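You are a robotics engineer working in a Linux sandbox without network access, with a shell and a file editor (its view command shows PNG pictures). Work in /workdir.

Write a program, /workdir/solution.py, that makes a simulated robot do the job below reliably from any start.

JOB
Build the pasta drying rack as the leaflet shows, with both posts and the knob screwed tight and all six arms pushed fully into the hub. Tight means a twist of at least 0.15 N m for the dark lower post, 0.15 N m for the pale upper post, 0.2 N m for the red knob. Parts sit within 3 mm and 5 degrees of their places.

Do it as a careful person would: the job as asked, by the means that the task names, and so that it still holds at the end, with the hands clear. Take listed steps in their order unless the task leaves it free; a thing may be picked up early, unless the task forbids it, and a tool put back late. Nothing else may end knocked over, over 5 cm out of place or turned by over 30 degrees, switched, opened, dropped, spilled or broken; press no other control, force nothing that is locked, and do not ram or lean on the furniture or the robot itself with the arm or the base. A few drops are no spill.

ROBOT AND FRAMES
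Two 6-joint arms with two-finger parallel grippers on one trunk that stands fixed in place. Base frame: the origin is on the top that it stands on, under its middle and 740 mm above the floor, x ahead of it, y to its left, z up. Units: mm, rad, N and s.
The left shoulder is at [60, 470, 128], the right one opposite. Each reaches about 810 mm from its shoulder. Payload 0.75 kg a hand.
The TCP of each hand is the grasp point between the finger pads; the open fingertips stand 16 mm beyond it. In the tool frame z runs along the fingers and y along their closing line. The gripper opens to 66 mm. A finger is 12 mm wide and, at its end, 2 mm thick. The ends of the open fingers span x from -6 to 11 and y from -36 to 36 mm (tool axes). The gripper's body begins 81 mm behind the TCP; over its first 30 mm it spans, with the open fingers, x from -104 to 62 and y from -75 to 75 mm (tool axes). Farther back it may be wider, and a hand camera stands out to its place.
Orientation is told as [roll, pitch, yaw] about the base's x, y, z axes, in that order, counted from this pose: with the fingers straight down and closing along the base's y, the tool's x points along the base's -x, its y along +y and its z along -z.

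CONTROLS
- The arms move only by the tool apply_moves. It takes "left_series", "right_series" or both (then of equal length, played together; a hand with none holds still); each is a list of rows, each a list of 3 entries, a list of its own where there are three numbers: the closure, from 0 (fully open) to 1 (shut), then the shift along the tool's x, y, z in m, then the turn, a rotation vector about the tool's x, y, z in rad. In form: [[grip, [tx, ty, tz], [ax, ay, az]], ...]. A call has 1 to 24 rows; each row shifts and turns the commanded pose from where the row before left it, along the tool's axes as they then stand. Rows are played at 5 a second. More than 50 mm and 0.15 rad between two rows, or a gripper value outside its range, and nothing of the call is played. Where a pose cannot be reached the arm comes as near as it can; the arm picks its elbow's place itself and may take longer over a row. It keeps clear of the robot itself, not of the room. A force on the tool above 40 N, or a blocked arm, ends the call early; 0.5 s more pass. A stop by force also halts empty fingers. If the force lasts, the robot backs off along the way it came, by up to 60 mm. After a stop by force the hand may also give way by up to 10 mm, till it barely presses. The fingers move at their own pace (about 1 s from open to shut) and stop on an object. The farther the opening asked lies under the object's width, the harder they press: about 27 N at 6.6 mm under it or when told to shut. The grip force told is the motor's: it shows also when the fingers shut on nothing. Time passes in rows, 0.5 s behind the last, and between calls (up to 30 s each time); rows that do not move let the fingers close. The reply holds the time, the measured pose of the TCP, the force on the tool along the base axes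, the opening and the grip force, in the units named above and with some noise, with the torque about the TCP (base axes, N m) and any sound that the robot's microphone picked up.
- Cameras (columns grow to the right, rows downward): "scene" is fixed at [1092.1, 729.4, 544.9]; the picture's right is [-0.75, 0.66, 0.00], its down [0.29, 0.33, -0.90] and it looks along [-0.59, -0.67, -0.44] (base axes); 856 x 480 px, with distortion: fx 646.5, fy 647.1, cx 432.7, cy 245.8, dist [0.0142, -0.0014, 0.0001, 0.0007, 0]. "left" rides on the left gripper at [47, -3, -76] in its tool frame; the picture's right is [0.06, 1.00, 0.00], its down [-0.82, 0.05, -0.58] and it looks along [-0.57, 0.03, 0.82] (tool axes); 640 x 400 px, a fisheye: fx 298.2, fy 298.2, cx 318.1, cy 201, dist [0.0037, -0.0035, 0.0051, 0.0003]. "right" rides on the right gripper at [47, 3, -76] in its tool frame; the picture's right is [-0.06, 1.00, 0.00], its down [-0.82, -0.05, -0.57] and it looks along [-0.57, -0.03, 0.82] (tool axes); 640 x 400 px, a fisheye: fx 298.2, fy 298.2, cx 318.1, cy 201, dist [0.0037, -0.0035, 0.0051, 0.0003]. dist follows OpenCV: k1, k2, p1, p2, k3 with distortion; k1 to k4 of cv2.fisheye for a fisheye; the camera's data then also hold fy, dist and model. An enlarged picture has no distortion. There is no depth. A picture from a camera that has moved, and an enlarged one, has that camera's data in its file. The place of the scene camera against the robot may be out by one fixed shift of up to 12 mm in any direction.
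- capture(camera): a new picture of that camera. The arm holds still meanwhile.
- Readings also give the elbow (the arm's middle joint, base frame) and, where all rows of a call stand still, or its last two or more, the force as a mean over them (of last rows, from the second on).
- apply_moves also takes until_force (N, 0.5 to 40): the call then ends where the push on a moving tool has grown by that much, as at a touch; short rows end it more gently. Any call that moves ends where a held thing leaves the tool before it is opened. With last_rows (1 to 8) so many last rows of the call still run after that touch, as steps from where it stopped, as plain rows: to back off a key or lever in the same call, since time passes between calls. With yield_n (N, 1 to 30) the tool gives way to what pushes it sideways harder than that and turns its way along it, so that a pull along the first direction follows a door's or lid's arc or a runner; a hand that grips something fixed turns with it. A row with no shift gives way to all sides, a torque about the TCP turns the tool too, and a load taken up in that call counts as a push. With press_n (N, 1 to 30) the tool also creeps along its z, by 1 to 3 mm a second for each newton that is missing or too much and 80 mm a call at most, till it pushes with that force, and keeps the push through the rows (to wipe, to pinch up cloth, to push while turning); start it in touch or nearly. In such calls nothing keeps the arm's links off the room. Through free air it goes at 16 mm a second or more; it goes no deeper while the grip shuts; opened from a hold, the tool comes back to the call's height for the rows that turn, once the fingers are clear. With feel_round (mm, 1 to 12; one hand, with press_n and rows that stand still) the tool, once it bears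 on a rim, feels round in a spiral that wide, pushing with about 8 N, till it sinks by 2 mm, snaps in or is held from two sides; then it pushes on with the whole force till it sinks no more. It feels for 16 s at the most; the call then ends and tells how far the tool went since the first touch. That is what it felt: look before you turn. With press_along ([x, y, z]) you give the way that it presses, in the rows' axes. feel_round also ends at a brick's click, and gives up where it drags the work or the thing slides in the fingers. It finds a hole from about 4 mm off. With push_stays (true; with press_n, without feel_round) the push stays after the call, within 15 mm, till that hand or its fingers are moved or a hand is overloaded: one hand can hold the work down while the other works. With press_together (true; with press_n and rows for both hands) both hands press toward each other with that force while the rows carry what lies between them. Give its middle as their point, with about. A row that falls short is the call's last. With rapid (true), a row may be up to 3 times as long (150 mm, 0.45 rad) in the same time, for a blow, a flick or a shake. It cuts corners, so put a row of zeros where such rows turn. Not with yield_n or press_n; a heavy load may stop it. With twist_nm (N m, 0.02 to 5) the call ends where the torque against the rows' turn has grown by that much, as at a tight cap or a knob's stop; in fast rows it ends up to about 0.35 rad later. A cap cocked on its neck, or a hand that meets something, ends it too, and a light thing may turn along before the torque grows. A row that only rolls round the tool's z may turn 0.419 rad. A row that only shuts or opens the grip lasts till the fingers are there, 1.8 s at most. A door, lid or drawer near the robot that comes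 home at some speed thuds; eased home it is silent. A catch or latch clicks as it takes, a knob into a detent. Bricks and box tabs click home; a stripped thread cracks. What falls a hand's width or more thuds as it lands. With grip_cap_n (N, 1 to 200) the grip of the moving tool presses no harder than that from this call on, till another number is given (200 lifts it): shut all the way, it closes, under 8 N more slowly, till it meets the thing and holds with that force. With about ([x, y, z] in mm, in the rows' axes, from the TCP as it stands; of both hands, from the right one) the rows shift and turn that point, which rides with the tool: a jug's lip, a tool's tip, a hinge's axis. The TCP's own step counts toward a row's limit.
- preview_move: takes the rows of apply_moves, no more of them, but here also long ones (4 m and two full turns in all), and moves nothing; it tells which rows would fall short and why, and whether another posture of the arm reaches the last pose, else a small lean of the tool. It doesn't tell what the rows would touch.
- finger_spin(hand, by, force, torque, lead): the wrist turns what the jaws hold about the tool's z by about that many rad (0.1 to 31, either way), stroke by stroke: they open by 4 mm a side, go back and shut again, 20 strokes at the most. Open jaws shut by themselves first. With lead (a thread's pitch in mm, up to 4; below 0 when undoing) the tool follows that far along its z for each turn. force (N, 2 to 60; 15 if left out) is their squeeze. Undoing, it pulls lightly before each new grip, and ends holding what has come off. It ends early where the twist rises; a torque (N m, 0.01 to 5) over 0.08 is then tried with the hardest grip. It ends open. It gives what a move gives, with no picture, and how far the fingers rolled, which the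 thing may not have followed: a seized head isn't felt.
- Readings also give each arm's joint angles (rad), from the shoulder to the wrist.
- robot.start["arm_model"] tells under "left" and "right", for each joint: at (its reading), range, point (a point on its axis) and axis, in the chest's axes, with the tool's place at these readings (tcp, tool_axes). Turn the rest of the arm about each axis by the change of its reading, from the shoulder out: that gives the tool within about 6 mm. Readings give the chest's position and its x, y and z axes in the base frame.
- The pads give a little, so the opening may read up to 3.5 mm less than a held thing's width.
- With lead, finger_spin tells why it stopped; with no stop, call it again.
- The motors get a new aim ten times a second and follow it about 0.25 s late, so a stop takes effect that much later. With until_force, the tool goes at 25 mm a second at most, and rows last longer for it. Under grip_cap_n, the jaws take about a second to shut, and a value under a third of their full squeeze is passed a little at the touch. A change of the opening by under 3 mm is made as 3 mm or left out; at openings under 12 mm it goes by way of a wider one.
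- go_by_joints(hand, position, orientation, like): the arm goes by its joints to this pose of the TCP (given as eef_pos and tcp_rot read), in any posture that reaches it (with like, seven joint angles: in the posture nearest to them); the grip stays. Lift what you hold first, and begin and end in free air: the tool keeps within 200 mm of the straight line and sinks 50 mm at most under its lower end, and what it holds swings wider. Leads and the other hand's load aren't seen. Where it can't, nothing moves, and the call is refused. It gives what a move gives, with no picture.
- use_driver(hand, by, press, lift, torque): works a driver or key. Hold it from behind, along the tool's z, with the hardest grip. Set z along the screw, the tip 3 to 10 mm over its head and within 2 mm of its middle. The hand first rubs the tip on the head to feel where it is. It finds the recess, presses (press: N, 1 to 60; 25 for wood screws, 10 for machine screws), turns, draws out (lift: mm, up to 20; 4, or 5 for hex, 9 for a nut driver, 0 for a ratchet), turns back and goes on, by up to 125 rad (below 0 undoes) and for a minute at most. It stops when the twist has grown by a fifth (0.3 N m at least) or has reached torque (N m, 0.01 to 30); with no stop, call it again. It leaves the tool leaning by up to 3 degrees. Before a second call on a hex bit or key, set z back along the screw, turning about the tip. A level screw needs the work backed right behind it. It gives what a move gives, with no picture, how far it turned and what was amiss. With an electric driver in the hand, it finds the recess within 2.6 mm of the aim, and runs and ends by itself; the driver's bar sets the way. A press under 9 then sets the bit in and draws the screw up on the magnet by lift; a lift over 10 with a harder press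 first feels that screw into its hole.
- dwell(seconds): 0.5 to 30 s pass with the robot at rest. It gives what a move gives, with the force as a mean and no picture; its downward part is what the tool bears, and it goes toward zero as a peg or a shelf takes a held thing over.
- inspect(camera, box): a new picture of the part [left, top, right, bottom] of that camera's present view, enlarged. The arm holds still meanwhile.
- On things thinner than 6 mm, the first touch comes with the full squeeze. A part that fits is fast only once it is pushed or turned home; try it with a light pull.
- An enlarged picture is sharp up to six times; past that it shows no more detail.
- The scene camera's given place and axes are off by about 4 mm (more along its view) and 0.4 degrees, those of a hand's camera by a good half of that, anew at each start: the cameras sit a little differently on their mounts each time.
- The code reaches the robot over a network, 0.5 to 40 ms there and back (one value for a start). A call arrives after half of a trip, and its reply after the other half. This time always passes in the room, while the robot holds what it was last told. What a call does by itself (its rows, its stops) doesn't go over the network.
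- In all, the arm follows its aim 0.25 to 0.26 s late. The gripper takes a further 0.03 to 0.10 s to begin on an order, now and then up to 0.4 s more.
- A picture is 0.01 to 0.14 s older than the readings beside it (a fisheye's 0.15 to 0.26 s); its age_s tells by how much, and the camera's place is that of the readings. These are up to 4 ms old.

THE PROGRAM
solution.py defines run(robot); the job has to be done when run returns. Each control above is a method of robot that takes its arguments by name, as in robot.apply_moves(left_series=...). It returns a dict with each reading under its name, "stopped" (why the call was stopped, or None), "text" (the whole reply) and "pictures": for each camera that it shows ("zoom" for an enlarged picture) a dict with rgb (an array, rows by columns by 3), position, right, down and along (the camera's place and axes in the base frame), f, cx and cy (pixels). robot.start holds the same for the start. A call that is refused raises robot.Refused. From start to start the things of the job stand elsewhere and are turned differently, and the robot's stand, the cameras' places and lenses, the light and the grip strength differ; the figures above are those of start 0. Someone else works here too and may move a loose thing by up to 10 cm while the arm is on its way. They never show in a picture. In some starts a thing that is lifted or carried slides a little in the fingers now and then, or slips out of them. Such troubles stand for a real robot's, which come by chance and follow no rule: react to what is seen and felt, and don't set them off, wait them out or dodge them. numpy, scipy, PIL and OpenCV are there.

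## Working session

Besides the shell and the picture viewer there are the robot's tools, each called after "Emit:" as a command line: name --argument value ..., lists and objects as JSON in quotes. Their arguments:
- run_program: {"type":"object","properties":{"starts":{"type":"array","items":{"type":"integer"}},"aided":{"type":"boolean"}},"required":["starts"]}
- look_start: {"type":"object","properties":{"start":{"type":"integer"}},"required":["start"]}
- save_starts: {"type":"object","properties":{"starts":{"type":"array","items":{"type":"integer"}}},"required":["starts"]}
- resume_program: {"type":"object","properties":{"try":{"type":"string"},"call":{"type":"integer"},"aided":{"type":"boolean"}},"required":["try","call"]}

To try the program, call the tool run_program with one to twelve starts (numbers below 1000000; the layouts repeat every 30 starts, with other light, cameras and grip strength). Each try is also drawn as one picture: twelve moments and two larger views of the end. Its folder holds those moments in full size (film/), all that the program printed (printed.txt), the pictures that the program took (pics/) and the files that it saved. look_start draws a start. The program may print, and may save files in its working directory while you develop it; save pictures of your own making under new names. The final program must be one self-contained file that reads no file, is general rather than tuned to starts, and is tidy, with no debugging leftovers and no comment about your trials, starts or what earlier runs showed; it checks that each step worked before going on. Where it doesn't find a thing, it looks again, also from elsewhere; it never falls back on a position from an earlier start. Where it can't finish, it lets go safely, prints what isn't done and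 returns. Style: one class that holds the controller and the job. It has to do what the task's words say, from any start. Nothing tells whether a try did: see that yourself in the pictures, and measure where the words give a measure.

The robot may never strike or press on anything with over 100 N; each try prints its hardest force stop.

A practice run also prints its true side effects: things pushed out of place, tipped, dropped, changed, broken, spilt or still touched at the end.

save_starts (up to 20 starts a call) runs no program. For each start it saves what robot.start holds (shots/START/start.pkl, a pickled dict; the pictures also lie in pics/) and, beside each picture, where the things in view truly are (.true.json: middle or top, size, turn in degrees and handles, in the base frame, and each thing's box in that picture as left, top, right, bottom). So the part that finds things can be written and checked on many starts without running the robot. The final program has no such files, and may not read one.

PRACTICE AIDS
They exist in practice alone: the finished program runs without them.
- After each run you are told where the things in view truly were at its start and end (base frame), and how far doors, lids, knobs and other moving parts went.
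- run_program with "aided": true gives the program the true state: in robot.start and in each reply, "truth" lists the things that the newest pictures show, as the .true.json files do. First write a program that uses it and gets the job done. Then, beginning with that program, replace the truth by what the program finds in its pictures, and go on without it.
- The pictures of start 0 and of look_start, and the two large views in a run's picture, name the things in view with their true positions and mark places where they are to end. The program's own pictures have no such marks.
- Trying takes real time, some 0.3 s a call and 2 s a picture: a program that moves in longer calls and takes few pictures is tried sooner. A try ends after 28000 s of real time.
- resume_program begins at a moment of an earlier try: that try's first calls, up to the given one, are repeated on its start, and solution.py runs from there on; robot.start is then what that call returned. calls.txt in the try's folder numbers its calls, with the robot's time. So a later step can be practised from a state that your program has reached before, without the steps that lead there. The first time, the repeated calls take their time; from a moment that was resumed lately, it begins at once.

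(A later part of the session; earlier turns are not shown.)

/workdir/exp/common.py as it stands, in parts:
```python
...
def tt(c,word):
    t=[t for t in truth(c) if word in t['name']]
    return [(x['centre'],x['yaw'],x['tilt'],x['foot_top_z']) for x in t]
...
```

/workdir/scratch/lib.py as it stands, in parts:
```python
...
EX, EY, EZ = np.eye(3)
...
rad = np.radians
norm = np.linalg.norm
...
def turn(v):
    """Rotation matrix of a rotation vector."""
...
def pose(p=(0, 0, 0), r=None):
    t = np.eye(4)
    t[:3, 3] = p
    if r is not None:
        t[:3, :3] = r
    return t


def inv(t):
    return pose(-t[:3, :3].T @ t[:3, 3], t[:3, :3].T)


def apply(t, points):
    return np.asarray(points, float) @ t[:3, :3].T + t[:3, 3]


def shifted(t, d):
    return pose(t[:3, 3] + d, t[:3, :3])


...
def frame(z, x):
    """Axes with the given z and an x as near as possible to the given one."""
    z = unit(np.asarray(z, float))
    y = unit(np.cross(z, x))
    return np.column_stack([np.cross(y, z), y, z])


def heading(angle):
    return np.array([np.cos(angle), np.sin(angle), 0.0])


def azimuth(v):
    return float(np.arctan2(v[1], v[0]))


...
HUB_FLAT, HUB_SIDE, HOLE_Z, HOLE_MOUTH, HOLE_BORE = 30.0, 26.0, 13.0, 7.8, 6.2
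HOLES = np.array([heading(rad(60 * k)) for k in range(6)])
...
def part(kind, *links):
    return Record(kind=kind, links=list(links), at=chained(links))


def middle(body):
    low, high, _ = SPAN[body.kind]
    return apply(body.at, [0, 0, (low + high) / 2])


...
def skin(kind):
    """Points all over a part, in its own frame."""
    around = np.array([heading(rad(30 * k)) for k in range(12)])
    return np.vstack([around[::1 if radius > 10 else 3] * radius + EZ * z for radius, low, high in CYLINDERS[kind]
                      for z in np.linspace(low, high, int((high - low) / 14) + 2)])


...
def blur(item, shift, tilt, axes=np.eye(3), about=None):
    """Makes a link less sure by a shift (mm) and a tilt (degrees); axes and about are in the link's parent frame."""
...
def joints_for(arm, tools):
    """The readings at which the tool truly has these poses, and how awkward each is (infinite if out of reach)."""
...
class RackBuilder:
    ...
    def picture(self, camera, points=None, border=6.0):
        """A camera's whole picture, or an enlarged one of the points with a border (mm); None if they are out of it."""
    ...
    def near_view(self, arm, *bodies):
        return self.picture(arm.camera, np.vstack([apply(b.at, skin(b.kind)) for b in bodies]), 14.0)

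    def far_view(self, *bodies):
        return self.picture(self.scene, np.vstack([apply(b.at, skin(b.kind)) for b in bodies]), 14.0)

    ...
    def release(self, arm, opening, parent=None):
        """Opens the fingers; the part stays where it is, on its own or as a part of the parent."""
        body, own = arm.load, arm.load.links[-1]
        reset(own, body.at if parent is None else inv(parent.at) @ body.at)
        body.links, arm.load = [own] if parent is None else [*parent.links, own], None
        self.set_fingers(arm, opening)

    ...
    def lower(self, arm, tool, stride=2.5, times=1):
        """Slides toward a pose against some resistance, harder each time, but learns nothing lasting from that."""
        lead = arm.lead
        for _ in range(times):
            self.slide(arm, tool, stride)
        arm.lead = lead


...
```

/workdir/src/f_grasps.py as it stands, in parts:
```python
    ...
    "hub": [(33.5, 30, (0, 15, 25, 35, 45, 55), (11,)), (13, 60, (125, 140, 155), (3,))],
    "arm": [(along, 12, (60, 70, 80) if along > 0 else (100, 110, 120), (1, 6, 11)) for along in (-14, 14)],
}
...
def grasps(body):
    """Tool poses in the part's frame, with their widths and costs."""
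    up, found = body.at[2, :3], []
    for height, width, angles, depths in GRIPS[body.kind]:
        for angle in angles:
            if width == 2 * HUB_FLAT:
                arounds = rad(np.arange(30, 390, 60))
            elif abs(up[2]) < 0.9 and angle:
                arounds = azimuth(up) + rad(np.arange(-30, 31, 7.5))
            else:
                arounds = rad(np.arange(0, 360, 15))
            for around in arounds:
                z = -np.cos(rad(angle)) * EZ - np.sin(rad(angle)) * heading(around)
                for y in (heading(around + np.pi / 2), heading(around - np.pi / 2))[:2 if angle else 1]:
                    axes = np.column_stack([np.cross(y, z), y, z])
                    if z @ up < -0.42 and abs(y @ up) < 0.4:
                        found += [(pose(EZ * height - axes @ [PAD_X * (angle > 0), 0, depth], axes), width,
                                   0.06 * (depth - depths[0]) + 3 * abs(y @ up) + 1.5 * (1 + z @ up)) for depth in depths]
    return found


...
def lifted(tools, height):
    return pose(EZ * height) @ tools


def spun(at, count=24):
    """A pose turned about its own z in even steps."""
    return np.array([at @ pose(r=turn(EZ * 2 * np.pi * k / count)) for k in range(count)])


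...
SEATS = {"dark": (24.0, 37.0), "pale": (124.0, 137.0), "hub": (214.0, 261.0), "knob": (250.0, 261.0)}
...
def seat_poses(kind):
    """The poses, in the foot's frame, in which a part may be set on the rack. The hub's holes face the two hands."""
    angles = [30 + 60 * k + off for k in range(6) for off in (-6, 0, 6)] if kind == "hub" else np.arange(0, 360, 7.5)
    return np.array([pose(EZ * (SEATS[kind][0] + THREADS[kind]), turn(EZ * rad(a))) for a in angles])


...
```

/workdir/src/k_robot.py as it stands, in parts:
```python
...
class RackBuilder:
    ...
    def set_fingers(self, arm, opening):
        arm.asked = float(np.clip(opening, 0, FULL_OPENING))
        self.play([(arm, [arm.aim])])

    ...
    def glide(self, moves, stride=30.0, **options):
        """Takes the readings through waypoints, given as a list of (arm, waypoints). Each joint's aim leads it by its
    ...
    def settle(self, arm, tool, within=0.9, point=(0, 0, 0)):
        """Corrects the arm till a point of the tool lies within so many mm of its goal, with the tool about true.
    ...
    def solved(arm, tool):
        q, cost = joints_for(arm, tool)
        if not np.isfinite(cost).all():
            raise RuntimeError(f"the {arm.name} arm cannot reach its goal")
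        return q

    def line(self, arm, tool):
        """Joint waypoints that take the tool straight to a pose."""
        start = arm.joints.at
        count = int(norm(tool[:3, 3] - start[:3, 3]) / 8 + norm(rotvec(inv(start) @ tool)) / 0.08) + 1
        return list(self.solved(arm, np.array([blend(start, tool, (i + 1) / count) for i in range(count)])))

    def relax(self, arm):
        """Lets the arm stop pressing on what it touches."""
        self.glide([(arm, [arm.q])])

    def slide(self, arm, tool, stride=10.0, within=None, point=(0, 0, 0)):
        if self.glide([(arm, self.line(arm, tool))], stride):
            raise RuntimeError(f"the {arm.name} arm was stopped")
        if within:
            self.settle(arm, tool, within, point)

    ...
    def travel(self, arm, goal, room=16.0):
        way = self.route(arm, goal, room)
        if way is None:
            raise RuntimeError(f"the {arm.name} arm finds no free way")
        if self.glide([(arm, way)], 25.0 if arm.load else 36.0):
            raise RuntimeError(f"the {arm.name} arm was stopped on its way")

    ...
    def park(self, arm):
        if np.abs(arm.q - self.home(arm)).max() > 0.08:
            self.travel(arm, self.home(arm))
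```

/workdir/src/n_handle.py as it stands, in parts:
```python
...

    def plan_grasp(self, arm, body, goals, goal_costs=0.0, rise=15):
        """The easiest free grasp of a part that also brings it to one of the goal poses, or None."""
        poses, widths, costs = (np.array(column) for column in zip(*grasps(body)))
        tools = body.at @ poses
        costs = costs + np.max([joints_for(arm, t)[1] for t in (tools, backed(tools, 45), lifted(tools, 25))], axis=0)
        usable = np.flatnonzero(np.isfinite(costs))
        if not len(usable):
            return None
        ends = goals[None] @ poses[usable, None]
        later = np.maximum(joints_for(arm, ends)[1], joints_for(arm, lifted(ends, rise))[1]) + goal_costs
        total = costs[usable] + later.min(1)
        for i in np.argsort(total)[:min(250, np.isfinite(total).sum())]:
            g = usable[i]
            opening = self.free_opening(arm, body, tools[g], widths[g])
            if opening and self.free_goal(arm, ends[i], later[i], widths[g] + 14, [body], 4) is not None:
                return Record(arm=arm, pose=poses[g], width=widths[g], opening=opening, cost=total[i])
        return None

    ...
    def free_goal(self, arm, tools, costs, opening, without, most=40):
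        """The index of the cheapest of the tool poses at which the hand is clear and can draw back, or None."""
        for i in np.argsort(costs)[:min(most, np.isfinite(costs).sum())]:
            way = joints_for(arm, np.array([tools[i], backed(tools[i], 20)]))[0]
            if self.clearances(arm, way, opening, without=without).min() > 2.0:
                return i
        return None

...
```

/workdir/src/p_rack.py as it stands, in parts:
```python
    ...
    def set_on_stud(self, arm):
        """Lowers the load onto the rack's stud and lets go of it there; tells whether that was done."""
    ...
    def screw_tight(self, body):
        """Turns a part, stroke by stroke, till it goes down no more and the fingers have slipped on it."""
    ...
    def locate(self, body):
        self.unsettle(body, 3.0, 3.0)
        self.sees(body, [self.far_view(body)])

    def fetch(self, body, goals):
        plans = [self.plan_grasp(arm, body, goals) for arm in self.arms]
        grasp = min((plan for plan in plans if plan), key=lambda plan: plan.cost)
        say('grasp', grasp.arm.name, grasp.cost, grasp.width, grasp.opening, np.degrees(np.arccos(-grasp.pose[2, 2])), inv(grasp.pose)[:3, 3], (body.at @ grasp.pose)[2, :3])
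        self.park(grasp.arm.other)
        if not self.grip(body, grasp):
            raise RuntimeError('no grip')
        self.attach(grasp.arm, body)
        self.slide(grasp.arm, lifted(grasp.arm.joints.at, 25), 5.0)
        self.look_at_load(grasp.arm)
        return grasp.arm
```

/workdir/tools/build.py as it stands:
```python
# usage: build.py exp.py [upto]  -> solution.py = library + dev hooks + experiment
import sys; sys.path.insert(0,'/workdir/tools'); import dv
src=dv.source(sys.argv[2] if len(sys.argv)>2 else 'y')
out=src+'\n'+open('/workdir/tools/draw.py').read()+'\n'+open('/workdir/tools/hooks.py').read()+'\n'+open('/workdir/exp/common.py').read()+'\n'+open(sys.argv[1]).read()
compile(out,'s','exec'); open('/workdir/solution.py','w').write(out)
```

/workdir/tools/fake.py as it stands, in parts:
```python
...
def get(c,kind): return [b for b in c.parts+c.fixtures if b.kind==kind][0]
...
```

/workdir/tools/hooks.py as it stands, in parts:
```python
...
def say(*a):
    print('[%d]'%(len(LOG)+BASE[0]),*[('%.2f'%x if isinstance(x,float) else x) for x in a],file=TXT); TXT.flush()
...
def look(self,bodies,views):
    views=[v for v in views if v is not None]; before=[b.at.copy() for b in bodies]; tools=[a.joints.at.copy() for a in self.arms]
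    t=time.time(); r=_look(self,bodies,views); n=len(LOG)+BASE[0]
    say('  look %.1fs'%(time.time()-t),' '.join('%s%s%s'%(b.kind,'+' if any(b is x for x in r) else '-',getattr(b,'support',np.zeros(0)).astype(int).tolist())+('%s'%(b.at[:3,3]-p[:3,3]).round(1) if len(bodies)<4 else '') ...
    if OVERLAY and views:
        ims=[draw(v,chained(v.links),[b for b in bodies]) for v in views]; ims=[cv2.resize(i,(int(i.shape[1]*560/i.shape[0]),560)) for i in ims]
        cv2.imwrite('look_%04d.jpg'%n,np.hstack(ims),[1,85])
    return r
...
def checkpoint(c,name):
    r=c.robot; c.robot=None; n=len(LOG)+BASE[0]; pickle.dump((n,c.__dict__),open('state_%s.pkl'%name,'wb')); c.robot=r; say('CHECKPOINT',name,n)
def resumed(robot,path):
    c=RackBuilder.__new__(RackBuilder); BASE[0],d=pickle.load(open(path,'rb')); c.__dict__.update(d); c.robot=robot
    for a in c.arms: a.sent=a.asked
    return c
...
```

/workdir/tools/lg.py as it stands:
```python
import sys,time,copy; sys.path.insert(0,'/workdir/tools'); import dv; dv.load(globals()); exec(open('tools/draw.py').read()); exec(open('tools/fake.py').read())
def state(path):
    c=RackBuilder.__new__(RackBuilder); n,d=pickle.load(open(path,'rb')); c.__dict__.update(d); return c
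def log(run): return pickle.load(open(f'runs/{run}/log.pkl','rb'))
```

View /workdir/runs/020_start0/film.png

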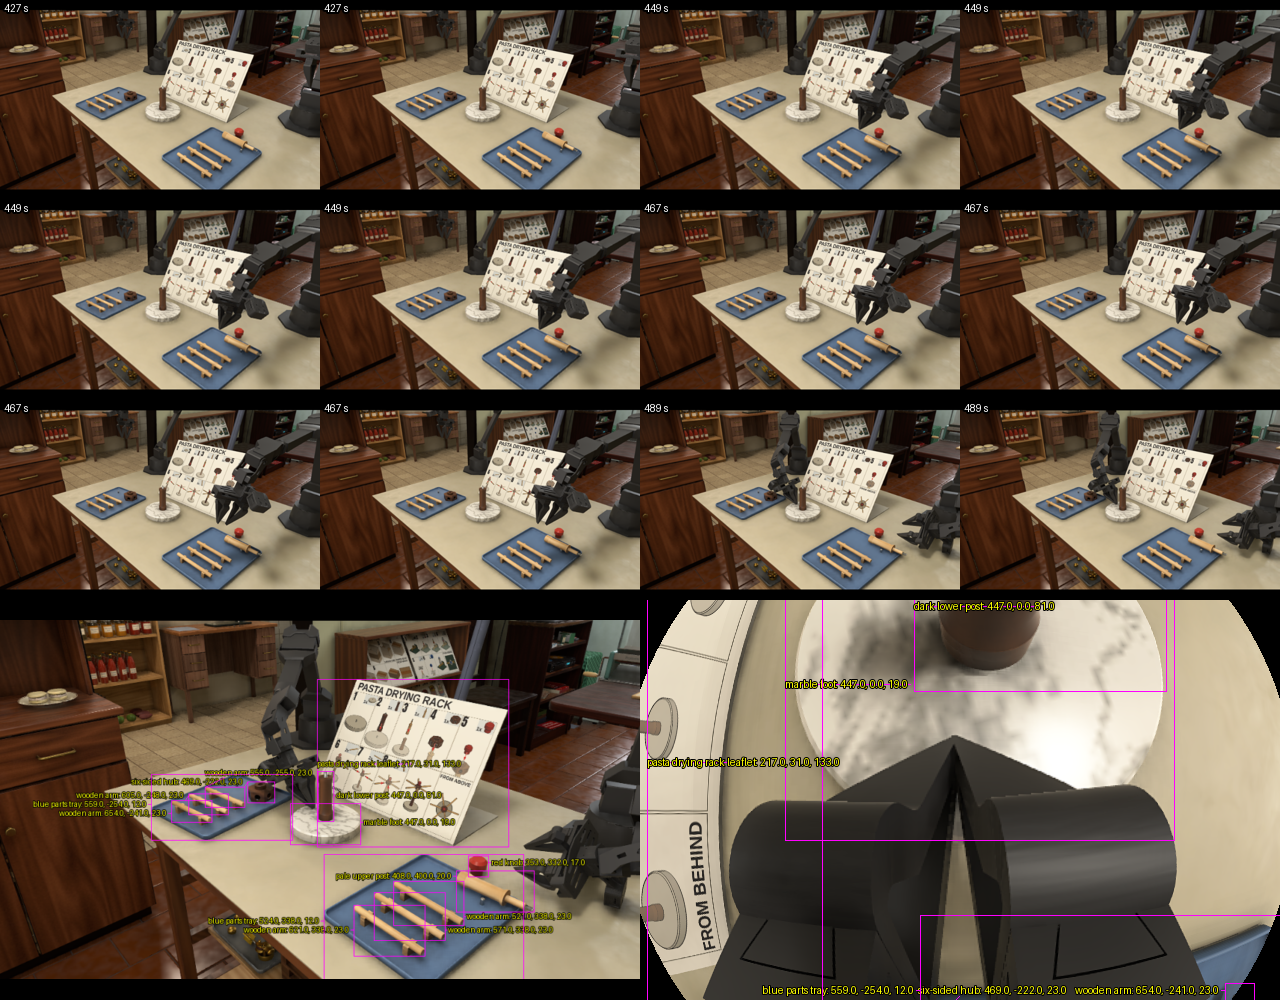

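```bash
cd /workdir && ls runs/020_start0/pics | tail -12; ls runs/019_start0/pics | head -30 | tr '\n' ' '; cat runs/020_start0/printed.txt | head -20; sed -n '1,16p' runs/019_start0/log.txt | cut -c1-220; python3 - <<'EOF'
exec(open('tools/lg.py').read())
for d in log('019_start0')[8:17]: print(d['n'],d['call'],d.get('stopped'),d.get('left_opening'),d.get('left_grasp_force'),d.get('left_eef_pos'),len(d['kw'].get('left_series',[])))
EOF
```

```text
311_scene.json
311_scene.png
321_zoom.json
321_zoom.png
322_zoom.json
322_zoom.png
272_scene.json 272_scene.png 273_zoom.json 273_zoom.png 275_zoom.json 275_zoom.png 276_left.json 276_left.png 277_zoom.json 277_zoom.png 280_zoom.json 280_zoom.png 285_zoom.json 285_zoom.png 286_zoom.json 286_zoom.png 290_zoom.json 290_zoom.png 291_zoom.json 291_zoom.png 298_zoom.json 298_zoom.png 299_zoom.json 299_zoom.png 304_zoom.json 304_zoom.png 305_zoom.json 305_zoom.png 308_scene.json 308_scene.png ~~~~~~~~^^^^^^^^^^^^^^^^^^^^^^^^^^
  File "solution.py", line 1720, in turn_once
    self.slide(arm, tools[0], 6.0, 2.2)
    ~~~~~~~~~~^^^^^^^^^^^^^^^^^^^^^^^^^
  File "solution.py", line 1179, in slide
    raise RuntimeError(f"the {arm.name} arm was stopped")
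RuntimeError: the left arm was stopped

[233]   look 0.1s pale+[[248/256]][-0.3  0.5  0.1] tool 0.0 0.6
[233] grasp left 0.92 12 24.00 55.00 [93.93  0.   65.67] [ 0.56 -0.   -0.83]
[235]   look 0.1s pale-[[97/170]][0. 0. 0.] tool 0.0 0.0
[237]   look 0.1s pale+[[97/99]/[243/251]][-0.2  0.   0.1] tool 0.9 0.0
[240]   look 0.1s pale+[[157/163]][-0.7  0.2  0.1] tool 0.5 0.0
[246]   look 0.2s pale+[[148/165]/[204/208]][ 0.4  0.  -0. ] tool 0.2 0.0
[250]   look 0.2s pale+[[137/162]/[193/200]][0.  1.1 0.2] foot-[[0/0]/[0/0]][-0.1  0.1 -0. ] dark+[[0/0]/[18/18]][-0.1  0.1 -0. ] tool 1.7 0.1
[258]   look 0.2s pale+[[144/162]/[193/202]][0.1 0.4 0.3] foot-[[0/0]/[0/0]][ 0.   0.2 -0. ] dark+[[0/0]/[27/27]][-0.   0.2 -0. ] tool 0.6 0.1
[261] hover [ -0.32  -0.41 139.96] [-0.25 -0.08]
[264]   look 0.2s pale+[[138/161]/[193/201]][-0.7  1.3  0.3] foot-[[0/0]/[0/0]][-0.1 -0.6 -0. ] dark+[[0/0]/[48/49]][-0.1 -0.5 -0. ] tool 0.6 0.1
[264] down [  0.78   1.38 130.46] [-0.06 -0.25] [ 2.  -4.4  3.8]
[266] True
[268] [([447.0, 0.0, 198.0], 158.0, 0, [129.0, 266.0])] [([447.0, 0.0, 19.0], -155.0, 0, [0.0, 37.0])]
[268] CHECKPOINT pale_set 268
[268] stroke left 10 32.00
[269] held False [ 1.3  0.3 -0.6] [ 288.5  -515.36  257.25]
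241 apply_moves None 24.4 0.1 [411.9, 422.7, 24.7] 5
242 apply_moves None 24.4 0.1 [412.0, 421.2, 24.3] 4
243 apply_moves None 10.4 26.9 [412.0, 421.3, 24.3] 1
244 apply_moves None 10.4 27.0 [411.4, 420.7, 48.3] 11
245 inspect None None None None 0
246 inspect None None None None 0
247 apply_moves None 10.4 26.9 [493.3, 118.1, 219.5] 24
248 apply_moves None 10.4 27.5 [442.8, 0.7, 258.5] 11
249 inspect None None None None 0
```

```bash
cd /workdir
cat > scratch/d1.py <<'EOF'
exec(open('tools/lg.py').read())
np.set_printoptions(precision=1,suppress=True,linewidth=220)
c=state('runs/019_start0/state_pale_set.pkl')
def tool(site,az,lean,roll,r):
    d=heading(rad(az)); z=-np.cos(rad(lean))*EZ-np.sin(rad(lean))*d
    R=turn(d*rad(roll))@frame(z,d)
    return pose(np.r_[site,227]+d*r,R)
for site in ((370,0),(410,40),(447,0),(450,100),(490,0),(530,0)):
  for a in c.arms:
    row=[]
    for az in range(0,181,15):
        best=(99,0,0)
        for lean in (10,20,30):
            rolls=np.arange(-75,76,7.5)
            T=np.array([[tool(site,az*a.side,lean,ro,r) for r in (95,125,180)] for ro in rolls])
            cost=joints_for(a,T)[1].max(1); i=cost.argmin()
            if lean==20: best=(min(cost[i],99),rolls[i])
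        row.append('%d:%.1f/%d'%(az,*best))
    print(site,a.name[0],' '.join(row))
EOF
python3 scratch/d1.py
```

```text
(370, 0) l 0:99.0/-75 15:3.0/-60 30:0.9/-45 45:0.4/-37 60:0.3/-22 75:0.2/-15 90:0.1/-15 105:0.1/-7 120:0.0/-7 135:0.0/7 150:0.1/7 165:0.2/7 180:0.3/15
(370, 0) r 0:99.0/-75 15:3.0/60 30:1.0/45 45:0.5/37 60:0.3/22 75:0.2/15 90:0.1/7 105:0.1/7 120:0.0/0 135:0.0/-7 150:0.1/-15 165:0.2/-7 180:0.3/-15
(410, 40) l 0:99.0/-75 15:99.0/-75 30:1.2/-52 45:0.5/-37 60:0.3/-22 75:0.2/-15 90:0.1/-15 105:0.1/-7 120:0.0/-7 135:0.0/0 150:0.1/7 165:0.1/7 180:0.2/15
(410, 40) r 0:99.0/-75 15:99.0/-75 30:1.7/60 45:0.6/45 60:0.3/30 75:0.2/30 90:0.1/22 105:0.1/22 120:0.1/7 135:0.1/-15 150:0.1/-22 165:0.1/-22 180:0.3/-22
(447, 0) l 0:99.0/-75 15:99.0/-75 30:2.1/-67 45:0.8/-52 60:0.4/-37 75:0.2/-30 90:0.1/-22 105:0.1/-22 120:0.1/-15 135:0.1/7 150:0.1/15 165:0.1/22 180:0.2/22
(447, 0) r 0:99.0/-75 15:99.0/-75 30:2.4/60 45:0.8/45 60:0.4/37 75:0.2/30 90:0.1/22 105:0.1/22 120:0.1/15 135:0.1/-7 150:0.1/-22 165:0.1/-22 180:0.2/-22
(450, 100) l 0:99.0/-75 15:99.0/-75 30:1.7/-60 45:0.7/-45 60:0.4/-30 75:0.2/-15 90:0.1/-15 105:0.1/-15 120:0.1/-7 135:0.0/0 150:0.0/7 165:0.1/7 180:0.1/7
(450, 100) r 0:99.0/-75 15:99.0/-75 30:99.0/-75 45:1.2/60 60:0.7/45 75:0.5/37 90:0.4/37 105:0.4/45 120:1.1/60 135:0.6/-60 150:0.3/-45 165:0.4/-37 180:0.5/-45
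(490, 0) l 0:99.0/-75 15:99.0/-75 30:99.0/-75 45:1.1/-60 60:0.5/-45 75:0.3/-30 90:0.2/-30 105:0.1/-30 120:0.2/-30 135:0.3/15 150:0.2/22 165:0.2/30 180:0.2/30
(490, 0) r 0:99.0/-75 15:99.0/-75 30:99.0/-75 45:1.3/60 60:0.5/45 75:0.3/37 90:0.2/30 105:0.2/30 120:0.2/22 135:0.2/-15 150:0.1/-30 165:0.1/-30 180:0.2/-30
(530, 0) l 0:99.0/-75 15:99.0/-75 30:99.0/-75 45:1.8/-67 60:0.8/-52 75:0.4/-37 90:0.3/-37 105:0.2/-37 120:0.3/-37 135:0.7/-45 150:0.3/37 165:0.2/37 180:0.3/37
(530, 0) r 0:99.0/-75 15:99.0/-75 30:99.0/-75 45:2.0/67 60:0.7/52 75:0.4/37 90:0.3/37 105:0.2/37 120:0.3/37 135:0.7/-52 150:0.3/-37 165:0.2/-37 180:0.3/-37
```

```bash
cd /workdir && python3 - <<'EOF'
def sub(path,a,b,n=1):
    s=open(path).read(); assert s.count(a)>=1,(path,a); open(path,'w').write(s.replace(a,b) if n==0 else s.replace(a,b,n))
sub('src/f_grasps.py','''(60, 70, 80) if along > 0 else (100, 110, 120), (1, 6, 11))''','''(70, 80) if along > 0 else (100, 110), (1, 6, 11))''')
sub('src/f_grasps.py','''                    if z @ up < -0.42 and abs(y @ up) < 0.4:''','''                    if z @ up < -0.42 and abs(y @ up) < 0.4 and (body.kind != "arm" or axes[2, 0] * height > 0):''')
sub('src/n_handle.py','''    def plan_grasp(self, arm, body, goals, goal_costs=0.0, rise=15):
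        """The easiest free grasp of a part that also brings it to one of the goal poses, or None."""''','''    def plan_grasp(self, arm, body, goals, way=15 * EZ):
        """The easiest free grasp of a part that also brings it to one of the goal poses, coming from that far beside
        it; or None."""''')
sub('src/n_handle.py','''        later = np.maximum(joints_for(arm, ends)[1], joints_for(arm, lifted(ends, rise))[1]) + goal_costs
''','''        later = np.maximum(joints_for(arm, ends)[1], joints_for(arm, pose(way) @ ends)[1])
        later[(ends[..., :3, 0] @ way < 0) & (body.kind == "arm")] = np.inf
''')
sub('src/p_rack.py','''    def fetch(self, body, goals):
        plans = [self.plan_grasp(arm, body, goals) for arm in self.arms]''','''    def fetch(self, body, goals, way=15 * EZ, arms=None):
        plans = [self.plan_grasp(arm, body, goals, way) for arm in arms or self.arms]''')
sub('src/p_rack.py','''        self.park(grasp.arm.other)
        if not self.grip''','''        if arms is None:
            self.park(grasp.arm.other)
        if not self.grip''')
EOF
cat > src/q_spokes.py <<'EOF'

    # ------------------------------------------------------------ the wooden arms

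    def hole_way(self, hole):
        return self.hub.at[:3, :3] @ HOLES[hole]

    def spoke_poses(self, hole, depth):
        """The poses of a wooden arm with its end so deep in a hole."""
        centre = HOLES[hole] * (HUB_FLAT + 70 - depth) + EZ * HOLE_Z
        return self.hub.at @ np.vstack([spun(pose(centre, frame(HOLES[hole] * way, EZ)), 48) for way in (1, -1)])

    def tip_in_hole(self, dowel, hole):
        """A wooden arm's inner end against the mouth of a hole: to the side, upward and inward."""
        ends = apply(inv(self.hub.at) @ dowel.at, [70 * EZ, -70 * EZ]) - HOLES[hole] * HUB_FLAT - EZ * HOLE_Z
        return ends[np.argmin(ends @ HOLES[hole])] @ np.column_stack([np.cross(EZ, HOLES[hole]), EZ, -HOLES[hole]])

    def look_at_hub(self, arms, shift=1.5):
        """Measures the hub and the wooden arms that are held at it."""
        loads = [arm.load for arm in arms if arm.load]
        top = [b for b in self.rack if b.kind in ("pale", "hub", "knob")]
        for doubt in (shift, 4 * shift + 4):
            blur(self.foot.links[0], (doubt, doubt, 0.2), (0.1, 0.1, 0))
            blur(self.hub.links[-1], 0.02, (0, 0, doubt))
            for load in loads:
                blur(load.links[-1], (doubt, 0.1, 0.4 * doubt), (0.2, doubt, 0.3), about=np.zeros(3))
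            window = middle(self.hub) + np.array([[x, y, z] for x in (-45, 45) for y in (-45, 45) for z in (-25, 25)])
            views = [self.picture(arm.camera, np.vstack([window, arm.joints.at[:3, 3]])) for arm in arms]
            wide = np.vstack([window] + [apply(load.at, skin("arm")) for load in loads])
            seen = self.look(top + loads, views + [self.picture(self.scene, wide)])
            if all(any(b is own for b in seen) for own in [self.hub] + loads):
                return True
        return False

    def present(self, arm, hole):
        """Brings the end of the held wooden arm before a hole."""
        dowel, hold, way = arm.load, arm.load.links[-1], self.hole_way(hole)
        tools = self.spoke_poses(hole, 0) @ inv(hold.at)
        costs = np.max([joints_for(arm, pose(way * out) @ tools)[1] for out in (-20, 25, 80)], axis=0)
        costs[tools[:, :3, 0] @ way < 0] = np.inf
        best = self.free_goal(arm, pose(-way * 20) @ tools, costs, 30, [dowel])

        def tool_at(depth):
            return self.spoke_poses(hole, depth)[best] @ inv(hold.at)

        tip = apply(hold.at, -70 * EZ * np.sign(hold.at[0, 2]))
        self.travel(arm, self.solved(arm, tool_at(-20)))
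        for depth in (-6, -3):
            if not self.look_at_hub([arm]):
                raise RuntimeError("hub not seen")
            self.slide(arm, tool_at(depth), 6.0, 1.0, tip)
        return tool_at
EOF
cat > exp/e17.py <<'EOF'
OVERLAY=True
def stack(c):
    for b in (c.pale,c.hub,c.knob):
        c.locate(b); a=c.fetch(b,c.foot.at@seat_poses(b.kind)); ok=c.set_on_stud(a); say(ok); say(tt(c,b.kind),tt(c,'foot')); checkpoint(c,b.kind+'_set')
        if not ok: raise RuntimeError('not set')
        if b is not c.hub: c.screw_tight(b); say(tt(c,b.kind),tt(c,'hub'),tt(c,'foot')); checkpoint(c,b.kind)
        else: c.park(a)
def main(robot):
    c=resumed(robot,'/workdir/runs/017_start0/state_dark.pkl')
    stack(c)
EOF
python3 tools/build.py exp/e17.py
```

```text
(no output)
```

Emit:
resume_program --try "017_start0" --call 232 --aided true

```text
start 0: the program ran to its end; ended at 1239 s after 376 calls; force stops 0; side effects: none; picture: runs/021_start0/film.png
truly, at the start (base frame, mm): marble foot middle [563.0, 69.0, 19.0], turned -149.0 degrees; six-sided hub middle [469.0, -221.0, 23.0], turned 98.0 degrees; wooden arm middle [521.0, 338.0, 23.0], turned 90.0 degrees; wooden arm middle [556.0, -254.0, 23.0], turned 98.0 degrees; wooden arm middle [571.0, 338.0, 23.0], turned 90.0 degrees; wooden arm middle [605.0, -247.0, 23.0], turned 98.0 degrees; wooden arm middle [621.0, 338.0, 23.0], turned 90.0 degrees; wooden arm middle [655.0, -240.0, 23.0], turned 98.0 degrees; dark lower post middle [478.0, -321.0, 62.0], turned 98.0 degrees; pale upper post middle [407.0, 370.0, 20.0], turned -91.0 degrees; red knob middle [353.0, 332.0, 17.0], turned -30.0 degrees; pasta drying rack leaflet middle [218.0, 25.0, 133.0], turned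 93.0 degrees; blue parts tray middle [524.0, 338.0, 12.0], turned 90.0 degrees
truly, at the end (base frame, mm): marble foot middle [448.0, 1.0, 19.0], turned -157.0 degrees; six-sided hub middle [448.0, 1.0, 232.0], turned -157.0 degrees; wooden arm middle [521.0, 338.0, 23.0], turned 90.0 degrees; wooden arm middle [555.0, -255.0, 23.0], turned 98.0 degrees; wooden arm middle [571.0, 338.0, 23.0], turned 90.0 degrees; wooden arm middle [605.0, -248.0, 23.0], turned 98.0 degrees; wooden arm middle [621.0, 338.0, 23.0], turned 90.0 degrees; wooden arm middle [654.0, -241.0, 23.0], turned 98.0 degrees; dark lower post middle [448.0, 1.0, 81.0], turned -136.0 degrees; pale upper post middle [448.0, 1.0, 193.0], turned 148.0 degrees; red knob middle [448.0, 1.0, 267.0], turned 11.0 degrees; blue parts tray middle [524.0, 338.0, 12.0], turned 90.0 degrees
```

```bash
cd /workdir; cut -c1-200 runs/021_start0/log.txt | grep -v '  look' | grep -v '  end' | head -120
```

```text
[233] grasp left 0.91 12 24.00 55.00 [93.93 -0.   65.67] [ 0.56  0.   -0.83]
[268] hover [ -0.18  -0.26 139.96] [-0.24 -0.23]
[271] down [  1.36   1.89 130.76] [ 0.04 -0.6 ] [-0.7 -1.5  4.7]
[273] True
[275] [([447.0, 0.0, 198.0], 149.0, 0, [129.0, 266.0])] [([447.0, 0.0, 19.0], -155.0, 0, [0.0, 37.0])]
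[275] CHECKPOINT pale_set 275
[275] stroke left 11 40.00
[283] held True [-1.4 -2.2 10.8] [421.95 -51.79  38.01]
[297] gap 3 4.63 [443.38   2.17  -0.59] [-0.01  0.06] [0.08 0.27]
[308] gap 3 3.76 [444.52   2.26  -0.58] [-0.01  0.06] [0.15 0.31]
[320] gap 3 2.82 [444.82   2.39  -0.58] [-0.01  0.06] [0.17 0.33]
[335] gap 3 1.91 [445.11   2.54  -0.57] [-0.    0.06] [0.21 0.35]
[344] gap 2 1.04 [444.72   2.2   -0.57] [-0.01  0.06] [0.19 0.37]
[349] gap 1 1.16 [445.1    2.53  -0.57] [-0.    0.06] [0.22 0.33]
[354] gap 1 1.01 [444.9    2.18  -0.57] [-0.01  0.06] [0.22 0.35]
[361] [([448.0, 0.0, 193.0], 148.0, 0, [124.0, 261.0])] [([469.0, -222.0, 23.0], 98.0, 0, [5.0, 41.0])] [([448.0, 0.0, 19.0], -156.0, 0, [0.0, 37.0])]
[361] CHECKPOINT pale 361
[362] grasp right 1.44 30 54.00 45.00 [-20.69  -0.    34.69] [ 0.69  0.01 -0.72]
[398] hover [ -0.2   -0.31 263.7 ] [-0.19 -0.03]
[402] down [  0.36   1.39 215.47] [-0.32 -0.19] [6.6 6.  4.5]
[404] True
[406] [([448.0, 0.0, 232.0], -157.0, 0, [214.0, 250.0])] [([448.0, 0.0, 19.0], -156.0, 0, [0.0, 37.0])]
[406] CHECKPOINT hub_set 406
[408] grasp left 1.42 34 58.00 45.00 [19.26  0.   16.26] [-0.71  0.   -0.71]
[433] hover [  0.4    0.09 264.33] [-0.32  0.07]
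[436] down [  0.32  -0.35 259.86] [-2.22  3.59] [ 11.2 -12.4   8.6]
[457] hover [  0.74  -0.72 264.18] [-0.53  0.22]
[460] down [  0.38   0.19 258.88] [-0.39  0.31] [ 7.6 -9.2  4.6]
[462] True
[464] [([448.0, 0.0, 274.0], 35.0, 0, [258.0, 291.0])] [([448.0, 0.0, 19.0], -156.0, 0, [0.0, 37.0])]
[464] CHECKPOINT knob_set 464
[464] stroke left 12 56.00
[472] held True [ 2.3  0.5 12.8] [442.77 -54.92  38.15]
[489] gap 3 7.58 [445.6    3.3   -0.29] [0.29 0.11] [-0.34 -0.13]
[507] gap 3 6.43 [445.85   3.94  -0.27] [0.33 0.16] [-0.36 -0.13]
[522] gap 3 5.24 [446.23   4.23  -0.2 ] [0.3  0.19] [-0.26 -0.15]
[538] gap 3 4.10 [446.32   4.16  -0.19] [0.28 0.23] [-0.31 -0.12]
[557] gap 3 2.96 [446.51   4.1   -0.18] [0.32 0.35] [-0.28 -0.09]
[571] gap 3 1.92 [446.58   4.35  -0.16] [0.42 0.48] [-0.26 -0.06]
[581] gap 2 1.38 [446.91   4.22  -0.18] [0.49 0.55] [-0.24  0.  ]
[587] gap 1 1.52 [446.13   4.5   -0.19] [0.51 0.61] [-0.13  0.04]
[595] gap 1 1.36 [446.1    4.77  -0.18] [0.48 0.6 ] [-0.03  0.08]
[601] gap 1 1.42 [446.2    5.27  -0.17] [0.47 0.59] [-0.02  0.11]
[608] [([448.0, 1.0, 267.0], 11.0, 0, [250.0, 283.0])] [([448.0, 1.0, 232.0], -157.0, 0, [214.0, 250.0])] [([448.0, 1.0, 19.0], -157.0, 0, [0.0, 37.0])]
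[608] CHECKPOINT knob 608
[608] real 1141.00
```

```bash
cd /workdir
python3 - <<'EOF'
exec(open('tools/lg.py').read())
L=log('021_start0'); t=[d['time_s'] if 'time_s' in d else None for d in L]
import collections
S=collections.defaultdict(lambda:[0,0,0]); prev=None; X=[]
for d in L:
    dt=(d.get('time_s',prev)-prev) if prev else 0; prev=d.get('time_s',prev)
    k=d['call']+(d['kw'].get('camera','')); S[k][0]+=1; S[k][1]+=d['real']; S[k][2]+=dt
    if d['call']=='apply_moves': X.append((d['n'],dt,d['real']))
print(dict(S)); X=np.array(X)
for a,b in ((233,250),(250,275),(283,354),(362,400),(408,430),(472,600)):
    m=(X[:,0]>=a)&(X[:,0]<b); print(a,b,m.sum(),X[m,1].sum().round(),X[m,2].sum().round(),np.linalg.lstsq(np.c_[X[m,1],np.ones(m.sum())],X[m,2],rcond=None)[0].round(2))
EOF
```

```text
{'inspectscene': [39, 26.651936054229736, 0.0], 'apply_moves': [283, 1052.104107618332, 807.3999999999999], 'inspectleft': [35, 26.903801202774048, 0.0], 'captureleft': [1, 0.7426011562347412, 0.0], 'capturescene': [12, 8.102970838546753, 0.0], 'inspectright': [6, 4.087534189224243, 0.0]}
233 250 10 15.0 17.0 [-0.1   1.89]
250 275 18 33.0 38.0 [ 1.28 -0.21]
283 354 56 212.0 290.0 [ 1.42 -0.18]
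362 400 29 63.0 62.0 [ 1.03 -0.1 ]
408 430 12 29.0 28.0 [0.79 0.37]
472 600 108 344.0 515.0 [ 1.52 -0.08]
```

```bash
cd /workdir && sed -n '1,16p' runs/021_start0/log.txt | cut -c1-220; python3 - <<'EOF'
exec(open('tools/lg.py').read())
for d in log('021_start0')[8:40]: print(d['n'],d['call'],d.get('stopped'),d.get('left_opening'),d.get('left_grasp_force'),d.get('left_eef_pos'),len(d['kw'].get('left_series',[])))
EOF
```

```text
[233]   look 0.1s pale+[[248/255]][-0.3  0.4  0. ] tool 0.0 0.6
[233] grasp left 0.91 12 24.00 55.00 [93.93 -0.   65.67] [ 0.56  0.   -0.83]
[235]   look 0.1s pale-[[93/171]][0. 0. 0.] tool 0.0 0.0
[237]   look 0.1s pale+[[94/97]/[240/248]][-0.4  0.1  0. ] tool 0.7 0.1
[241]   look 0.1s pale+[[158/166]][-0.4  0.3  0.1] tool 0.6 0.0
[249]   look 0.2s pale+[[151/165]/[197/210]][ 0.5 -0.   0.1] tool 0.4 0.0
[253]   look 0.2s pale+[[150/169]/[194/200]][ 7.6 -1.6  0.9] foot-[[0/0]/[0/0]][-0.1 -0.1  0. ] dark+[[0/0]/[20/20]][-0.1 -0.1  0. ] tool 2.0 0.0
[263]   look 0.2s pale+[[141/170]/[193/197]][-0.2  0.3  0. ] foot-[[0/0]/[0/0]][ 0.   0.2 -0. ] dark+[[0/0]/[32/32]][-0.   0.2 -0. ] tool 0.5 0.1
[268] hover [ -0.18  -0.26 139.96] [-0.24 -0.23]
[271]   look 0.2s pale+[[138/164]/[195/201]][-1.8  1.8  0.2] foot-[[0/0]/[0/0]][-0.3 -1.6  0. ] dark+[[0/0]/[49/49]][-0.3 -1.6 -0. ] tool 0.6 0.1
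[271] down [  1.36   1.89 130.76] [ 0.04 -0.6 ] [-0.7 -1.5  4.7]
[273] True
[275] [([447.0, 0.0, 198.0], 149.0, 0, [129.0, 266.0])] [([447.0, 0.0, 19.0], -155.0, 0, [0.0, 37.0])]
[275] CHECKPOINT pale_set 275
[275] stroke left 11 40.00
[283] held True [-1.4 -2.2 10.8] [421.95 -51.79  38.01]
241 inspect None None None None 0
242 apply_moves None 24.4 0.1 [412.1, 422.3, 23.5] 5
243 apply_moves None 24.4 0.0 [413.3, 421.5, 24.8] 4
244 apply_moves None 24.4 0.1 [411.5, 421.3, 23.6] 4
245 apply_moves None 24.4 0.1 [412.9, 422.0, 24.0] 4
246 apply_moves None 10.4 26.7 [413.0, 422.0, 24.2] 1
247 apply_moves None 10.4 27.0 [411.2, 421.0, 49.2] 11
248 inspect None None None None 0
249 inspect None None None None 0
250 apply_moves None 10.4 26.9 [493.0, 120.0, 218.1] 24
251 apply_moves None 10.4 27.2 [440.9, 0.7, 258.0] 11
252 inspect None None None None 0
253 inspect None None None None 0
254 apply_moves None 10.4 27.1 [440.5, -1.5, 254.2] 5
255 apply_moves None 10.4 27.8 [442.3, -2.5, 254.2] 4
256 apply_moves None 10.4 27.3 [443.0, -1.1, 253.9] 4
257 apply_moves None 10.4 27.0 [443.1, -1.6, 254.1] 4
258 apply_moves None 10.4 27.2 [442.9, -1.1, 253.9] 4
259 apply_moves None 10.4 26.5 [443.0, -1.9, 255.8] 4
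260 apply_moves None 10.4 26.8 [442.6, -2.1, 255.3] 4
261 apply_moves None 10.4 27.5 [442.8, -0.8, 253.5] 4
262 inspect None None None None 0
263 inspect None None None None 0
264 apply_moves None 10.4 27.5 [442.8, -1.0, 253.6] 4
265 apply_moves None 10.4 26.7 [441.9, -1.9, 253.1] 4
266 apply_moves None 10.4 26.7 [441.9, -2.3, 253.1] 4
267 apply_moves None 10.4 26.7 [442.0, -2.7, 252.4] 4
268 apply_moves None 10.4 26.7 [442.0, -2.5, 252.2] 4
269 apply_moves None 10.7 26.4 [443.5, -2.9, 242.8] 9
270 inspect None None None None 0
271 inspect None None None None 0
272 apply_moves None 30.7 0.1 [443.4, -2.0, 241.1] 1
```

```bash
cd /workdir
cat > exp/e18.py <<'EOF'
OVERLAY=True
def main(robot):
    c=resumed(robot,'/workdir/runs/017_start0/state_dark.pkl')
    for b in (c.pale,c.hub):
        if b is c.hub: SEATS['hub']=(219.6,266.6)
        c.locate(b); a=c.fetch(b,c.foot.at@seat_poses(b.kind)); ok=c.set_on_stud(a); say(ok); say(tt(c,b.kind),tt(c,'foot'))
        if not ok: raise RuntimeError('not set')
        c.park(a)
    checkpoint(c,'hub')
    blur(c.hub.links[-1],0.1,(0,0,5)); c.look(c.rack,[c.far_view(c.hub,c.pale)])
    k=int(np.argmax([c.hole_way(k)[1] for k in range(6)])); holes={'left':k,'right':(k+3)%6}; D={}
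    def status(tag,arms):
        ok=c.look_at_hub(arms)
        say(tag,ok,'hub',c.hub.at[:3,3],'yaw %.1f'%np.degrees(azimuth(c.hole_way(k))))
        for a in arms:
            if a.name in D:
                d=D[a.name]; say('    ',a.name,'tip',c.tip_in_hole(d,holes[a.name]),'hold',(inv(a.joints.at)@d.at)[:3,3],'dir',d.at[:3,2]*100,'F',a.force,'op',a.opening)
    for a in c.arms:
        h=holes[a.name]; d=min([b for b in c.dowels if b.at[1,3]*a.side>0],key=lambda b:b.at[0,3])
        c.locate(d); c.fetch(d,c.spoke_poses(h,15),c.hole_way(h)*95,[a]); D[a.name]=d
        tool_at=c.present(a,h); status('before',[a])
        start,hub0=a.joints.at,c.hub.at[:3,3].copy()
        for s in range(6,31,3):
            c.lower(a,shifted(start,-c.hole_way(h)*s),4.0); status('in %d'%s,[a])
            if norm((c.hub.at[:3,3]-hub0)[:2])>2.0: break
        c.relax(a); say(tt(c,'arm'),tt(c,'hub'))
    checkpoint(c,'entered')
    starts=[a.joints.at for a in c.arms]; ways=[-c.hole_way(holes[a.name]) for a in c.arms]
    def push(s):
        leads=[a.lead for a in c.arms]
        r=c.glide([(a,c.line(a,shifted(t,w*s))) for a,t,w in zip(c.arms,starts,ways)],5.0)
        for a,l in zip(c.arms,leads): a.lead=l
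        say('  moved',[((a.joints.at-t)[:3,3]@w).round(1) for a,t,w in zip(c.arms,starts,ways)],c.reply.get('text','')[-100:] if 'click' in c.reply.get('text','') else '')
        return r
    for s in range(4,41,4):
        r=push(s); status('both %d'%s,c.arms)
        if r or max(abs((inv(a.joints.at)@a.load.at)[0,3]) for a in c.arms)>26: break
    say(tt(c,'arm'),tt(c,'hub'))
    for a in c.arms: c.relax(a)
    for a in c.arms: c.release(a,30,c.hub)
    say(tt(c,'arm'),tt(c,'hub'))
    for a in c.arms: blur(D[a.name].links[-1],2,2)
    c.look([c.hub,*D.values()],[c.far_view(c.hub,*D.values())]); say('released',[c.tip_in_hole(D[a.name],holes[a.name]) for a in c.arms])
    checkpoint(c,'released')
    tools=[]
    for a,w in zip(c.arms,ways):
        d=D[a.name]; end=d.at[:3,3]-w*70; t=a.joints.at
        tools.append(shifted(t,end-w*8-apply(t,[-4,0,5])))
    c.glide([(a,c.line(a,t)) for a,t in zip(c.arms,tools)],10.0)
    for a in c.arms: c.set_fingers(a,0)
    for a,t in zip(c.arms,tools): c.settle(a,t,1.5)
    starts=[a.joints.at for a in c.arms]
    for s in range(8,61,4):
        r=push(s)
        for a in c.arms: blur(D[a.name].links[-1],(0.3,0.3,3),0.5)
        blur(c.foot.links[0],(3,3,0.2),(0.1,0.1,0)); blur(c.hub.links[-1],0.02,(0,0,2))
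        c.look([c.hub,*D.values()],[c.far_view(c.hub,*D.values())]+[c.near_view(a,c.hub,D[a.name]) for a in c.arms]); say('end',s,[c.tip_in_hole(D[a.name],holes[a.name]) for a in c.arms],c.hub.at[:3,3],[a.force for a in c.arms])
        if r: break
    say(tt(c,'arm'),tt(c,'hub'))
    push(0); say(tt(c,'arm'),tt(c,'hub'))
EOF
python3 tools/build.py exp/e18.py; python3 - <<'EOF'
exec(open('tools/lg.py').read())
np.set_printoptions(precision=2,suppress=True,linewidth=220)
c=state('runs/021_start0/state_knob.pkl')
for h in range(6):
    w=c.hole_way(h); a=c.left if w[1]>0 else c.right
    for d in c.dowels:
        if d.at[1,3]*a.side>0:
            t=time.time(); g=c.plan_grasp(a,d,c.spoke_poses(h,15),w*95); print(h,round(np.degrees(azimuth(w))),a.name,d.at[:3,3],g and (round(g.cost,2),g.opening,inv(g.pose)[:3,3],(d.at@g.pose)[:3,2]),round(time.time()-t,1))
EOF
```

```text
0 144 left [516.4  342.74  23.54] (np.float64(0.42), np.float64(36.0), array([-10.79,  -0.  ,   3.43]), array([ 0.  , -0.17, -0.98])) 0.1
0 144 left [566.51 342.77  23.73] (np.float64(0.51), np.float64(36.0), array([-10.79,  -0.  ,   3.43]), array([ 0.  , -0.17, -0.98])) 0.1
0 144 left [616.63 342.85  23.93] (np.float64(1.1), np.float64(24.0), array([-10.79,  -0.  ,   3.43]), array([ 0.13, -0.17, -0.98])) 0.1
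1 -156 right [ 554.53 -251.16   23.12] (np.float64(0.57), np.float64(36.0), array([-10.79,  -0.  ,   3.43]), array([-0.03,  0.17, -0.98])) 0.1
1 -156 right [ 604.13 -243.88   23.32] (np.float64(1.36), np.float64(24.0), array([-10.79,  -0.  ,   3.43]), array([ 0.1 ,  0.19, -0.98])) 0.1
1 -156 right [ 653.71 -236.58   23.57] (np.float64(2.5), np.float64(36.0), array([-10.79,  -0.  ,   8.43]), array([ 0.35,  0.23, -0.91])) 0.0
2 -96 right [ 554.53 -251.16   23.12] (np.float64(0.59), np.float64(36.0), array([-10.79,  -0.  ,   3.43]), array([-0.03,  0.17, -0.98])) 0.1
2 -96 right [ 604.13 -243.88   23.32] (np.float64(1.38), np.float64(24.0), array([-10.79,  -0.  ,   3.43]), array([ 0.1 ,  0.19, -0.98])) 0.1
2 -96 right [ 653.71 -236.58   23.57] (np.float64(2.52), np.float64(36.0), array([-10.79,  -0.  ,   8.43]), array([ 0.35,  0.23, -0.91])) 0.1
3 -36 right [ 554.53 -251.16   23.12] (np.float64(1.5), np.float64(36.0), array([-10.79,  -0.  ,   3.43]), array([-0.03,  0.17, -0.98])) 0.1
3 -36 right [ 604.13 -243.88   23.32] (np.float64(2.29), np.float64(24.0), array([-10.79,  -0.  ,   3.43]), array([ 0.1 ,  0.19, -0.98])) 0.0
3 -36 right [ 653.71 -236.58   23.57] (np.float64(3.39), np.float64(36.0), array([-10.79,  -0.  ,   8.43]), array([ 0.35,  0.23, -0.91])) 0.0
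4 24 left [516.4  342.74  23.54] (np.float64(2.15), np.float64(36.0), array([-10.79,  -0.  ,   3.43]), array([ 0.  , -0.17, -0.98])) 0.1
4 24 left [566.51 342.77  23.73] (np.float64(2.23), np.float64(36.0), array([-10.79,  -0.  ,   3.43]), array([ 0.  , -0.17, -0.98])) 0.1
4 24 left [616.63 342.85  23.93] (np.float64(2.82), np.float64(24.0), array([-10.79,  -0.  ,   3.43]), array([ 0.13, -0.17, -0.98])) 0.0
5 84 left [516.4  342.74  23.54] (np.float64(0.39), np.float64(36.0), array([-10.79,  -0.  ,   3.43]), array([ 0.  , -0.17, -0.98])) 0.1
5 84 left [566.51 342.77  23.73] (np.float64(0.47), np.float64(36.0), array([-10.79,  -0.  ,   3.43]), array([ 0.  , -0.17, -0.98])) 0.1
5 84 left [616.63 342.85  23.93] (np.float64(1.06), np.float64(24.0), array([-10.79,  -0.  ,   3.43]), array([ 0.13, -0.17, -0.98])) 0.1
```

```bash
cd /workdir && sed -i 's/end=d.at\[:3,3\]-w\*70; t=a.joints.at$/end=d.at[:3,3]-w*70; t=a.joints.at@pose(r=turn(-EY*rad(9)))/' exp/e18.py && grep -n 'rad(9)' exp/e18.py && python3 tools/build.py exp/e18.py
```

```text
47:        d=D[a.name]; end=d.at[:3,3]-w*70; t=a.joints.at@pose(r=turn(-EY*rad(9)))
```

Emit:
resume_program --try "017_start0" --call 232 --aided true

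```text
start 0: the program ran to its end; ended at 756 s after 304 calls; force stops 1, the hardest at 40 N; side effects: none; picture: runs/022_start0/film.png
truly, at the start (base frame, mm): marble foot middle [563.0, 69.0, 19.0], turned -149.0 degrees; six-sided hub middle [469.0, -221.0, 23.0], turned 98.0 degrees; wooden arm middle [521.0, 338.0, 23.0], turned 90.0 degrees; wooden arm middle [556.0, -254.0, 23.0], turned 98.0 degrees; wooden arm middle [571.0, 338.0, 23.0], turned 90.0 degrees; wooden arm middle [605.0, -247.0, 23.0], turned 98.0 degrees; wooden arm middle [621.0, 338.0, 23.0], turned 90.0 degrees; wooden arm middle [655.0, -240.0, 23.0], turned 98.0 degrees; dark lower post middle [478.0, -321.0, 62.0], turned 98.0 degrees; pale upper post middle [407.0, 370.0, 20.0], turned -91.0 degrees; red knob middle [353.0, 332.0, 17.0], turned -30.0 degrees; pasta drying rack leaflet middle [218.0, 25.0, 133.0], turned 93.0 degrees; blue parts tray middle [524.0, 338.0, 12.0], turned 90.0 degrees
truly, at the end (base frame, mm): marble foot middle [447.0, 0.0, 19.0], turned -155.0 degrees; six-sided hub middle [446.0, 0.0, 238.0], turned -141.0 degrees; wooden arm middle [485.0, 130.0, 6.0], turned -2.0 degrees; wooden arm middle [460.0, -88.0, 221.0], turned 99.0 degrees; wooden arm middle [571.0, 338.0, 23.0], turned 90.0 degrees; wooden arm middle [607.0, -248.0, 23.0], turned 98.0 degrees; wooden arm middle [621.0, 338.0, 23.0], turned 90.0 degrees; wooden arm middle [657.0, -240.0, 23.0], turned 98.0 degrees; dark lower post middle [447.0, 0.0, 81.0], turned -135.0 degrees; pale upper post middle [447.0, 0.0, 198.0], turned 157.0 degrees; red knob middle [353.0, 332.0, 17.0], turned -30.0 degrees; blue parts tray middle [562.0, -254.0, 12.0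], turned 98.0 degrees; blue parts tray middle [525.0, 338.0, 12.0], turned 90.0 degrees; pasta drying rack leaflet middle [217.0, 31.0, 133.0], turned 92.0 degrees
```

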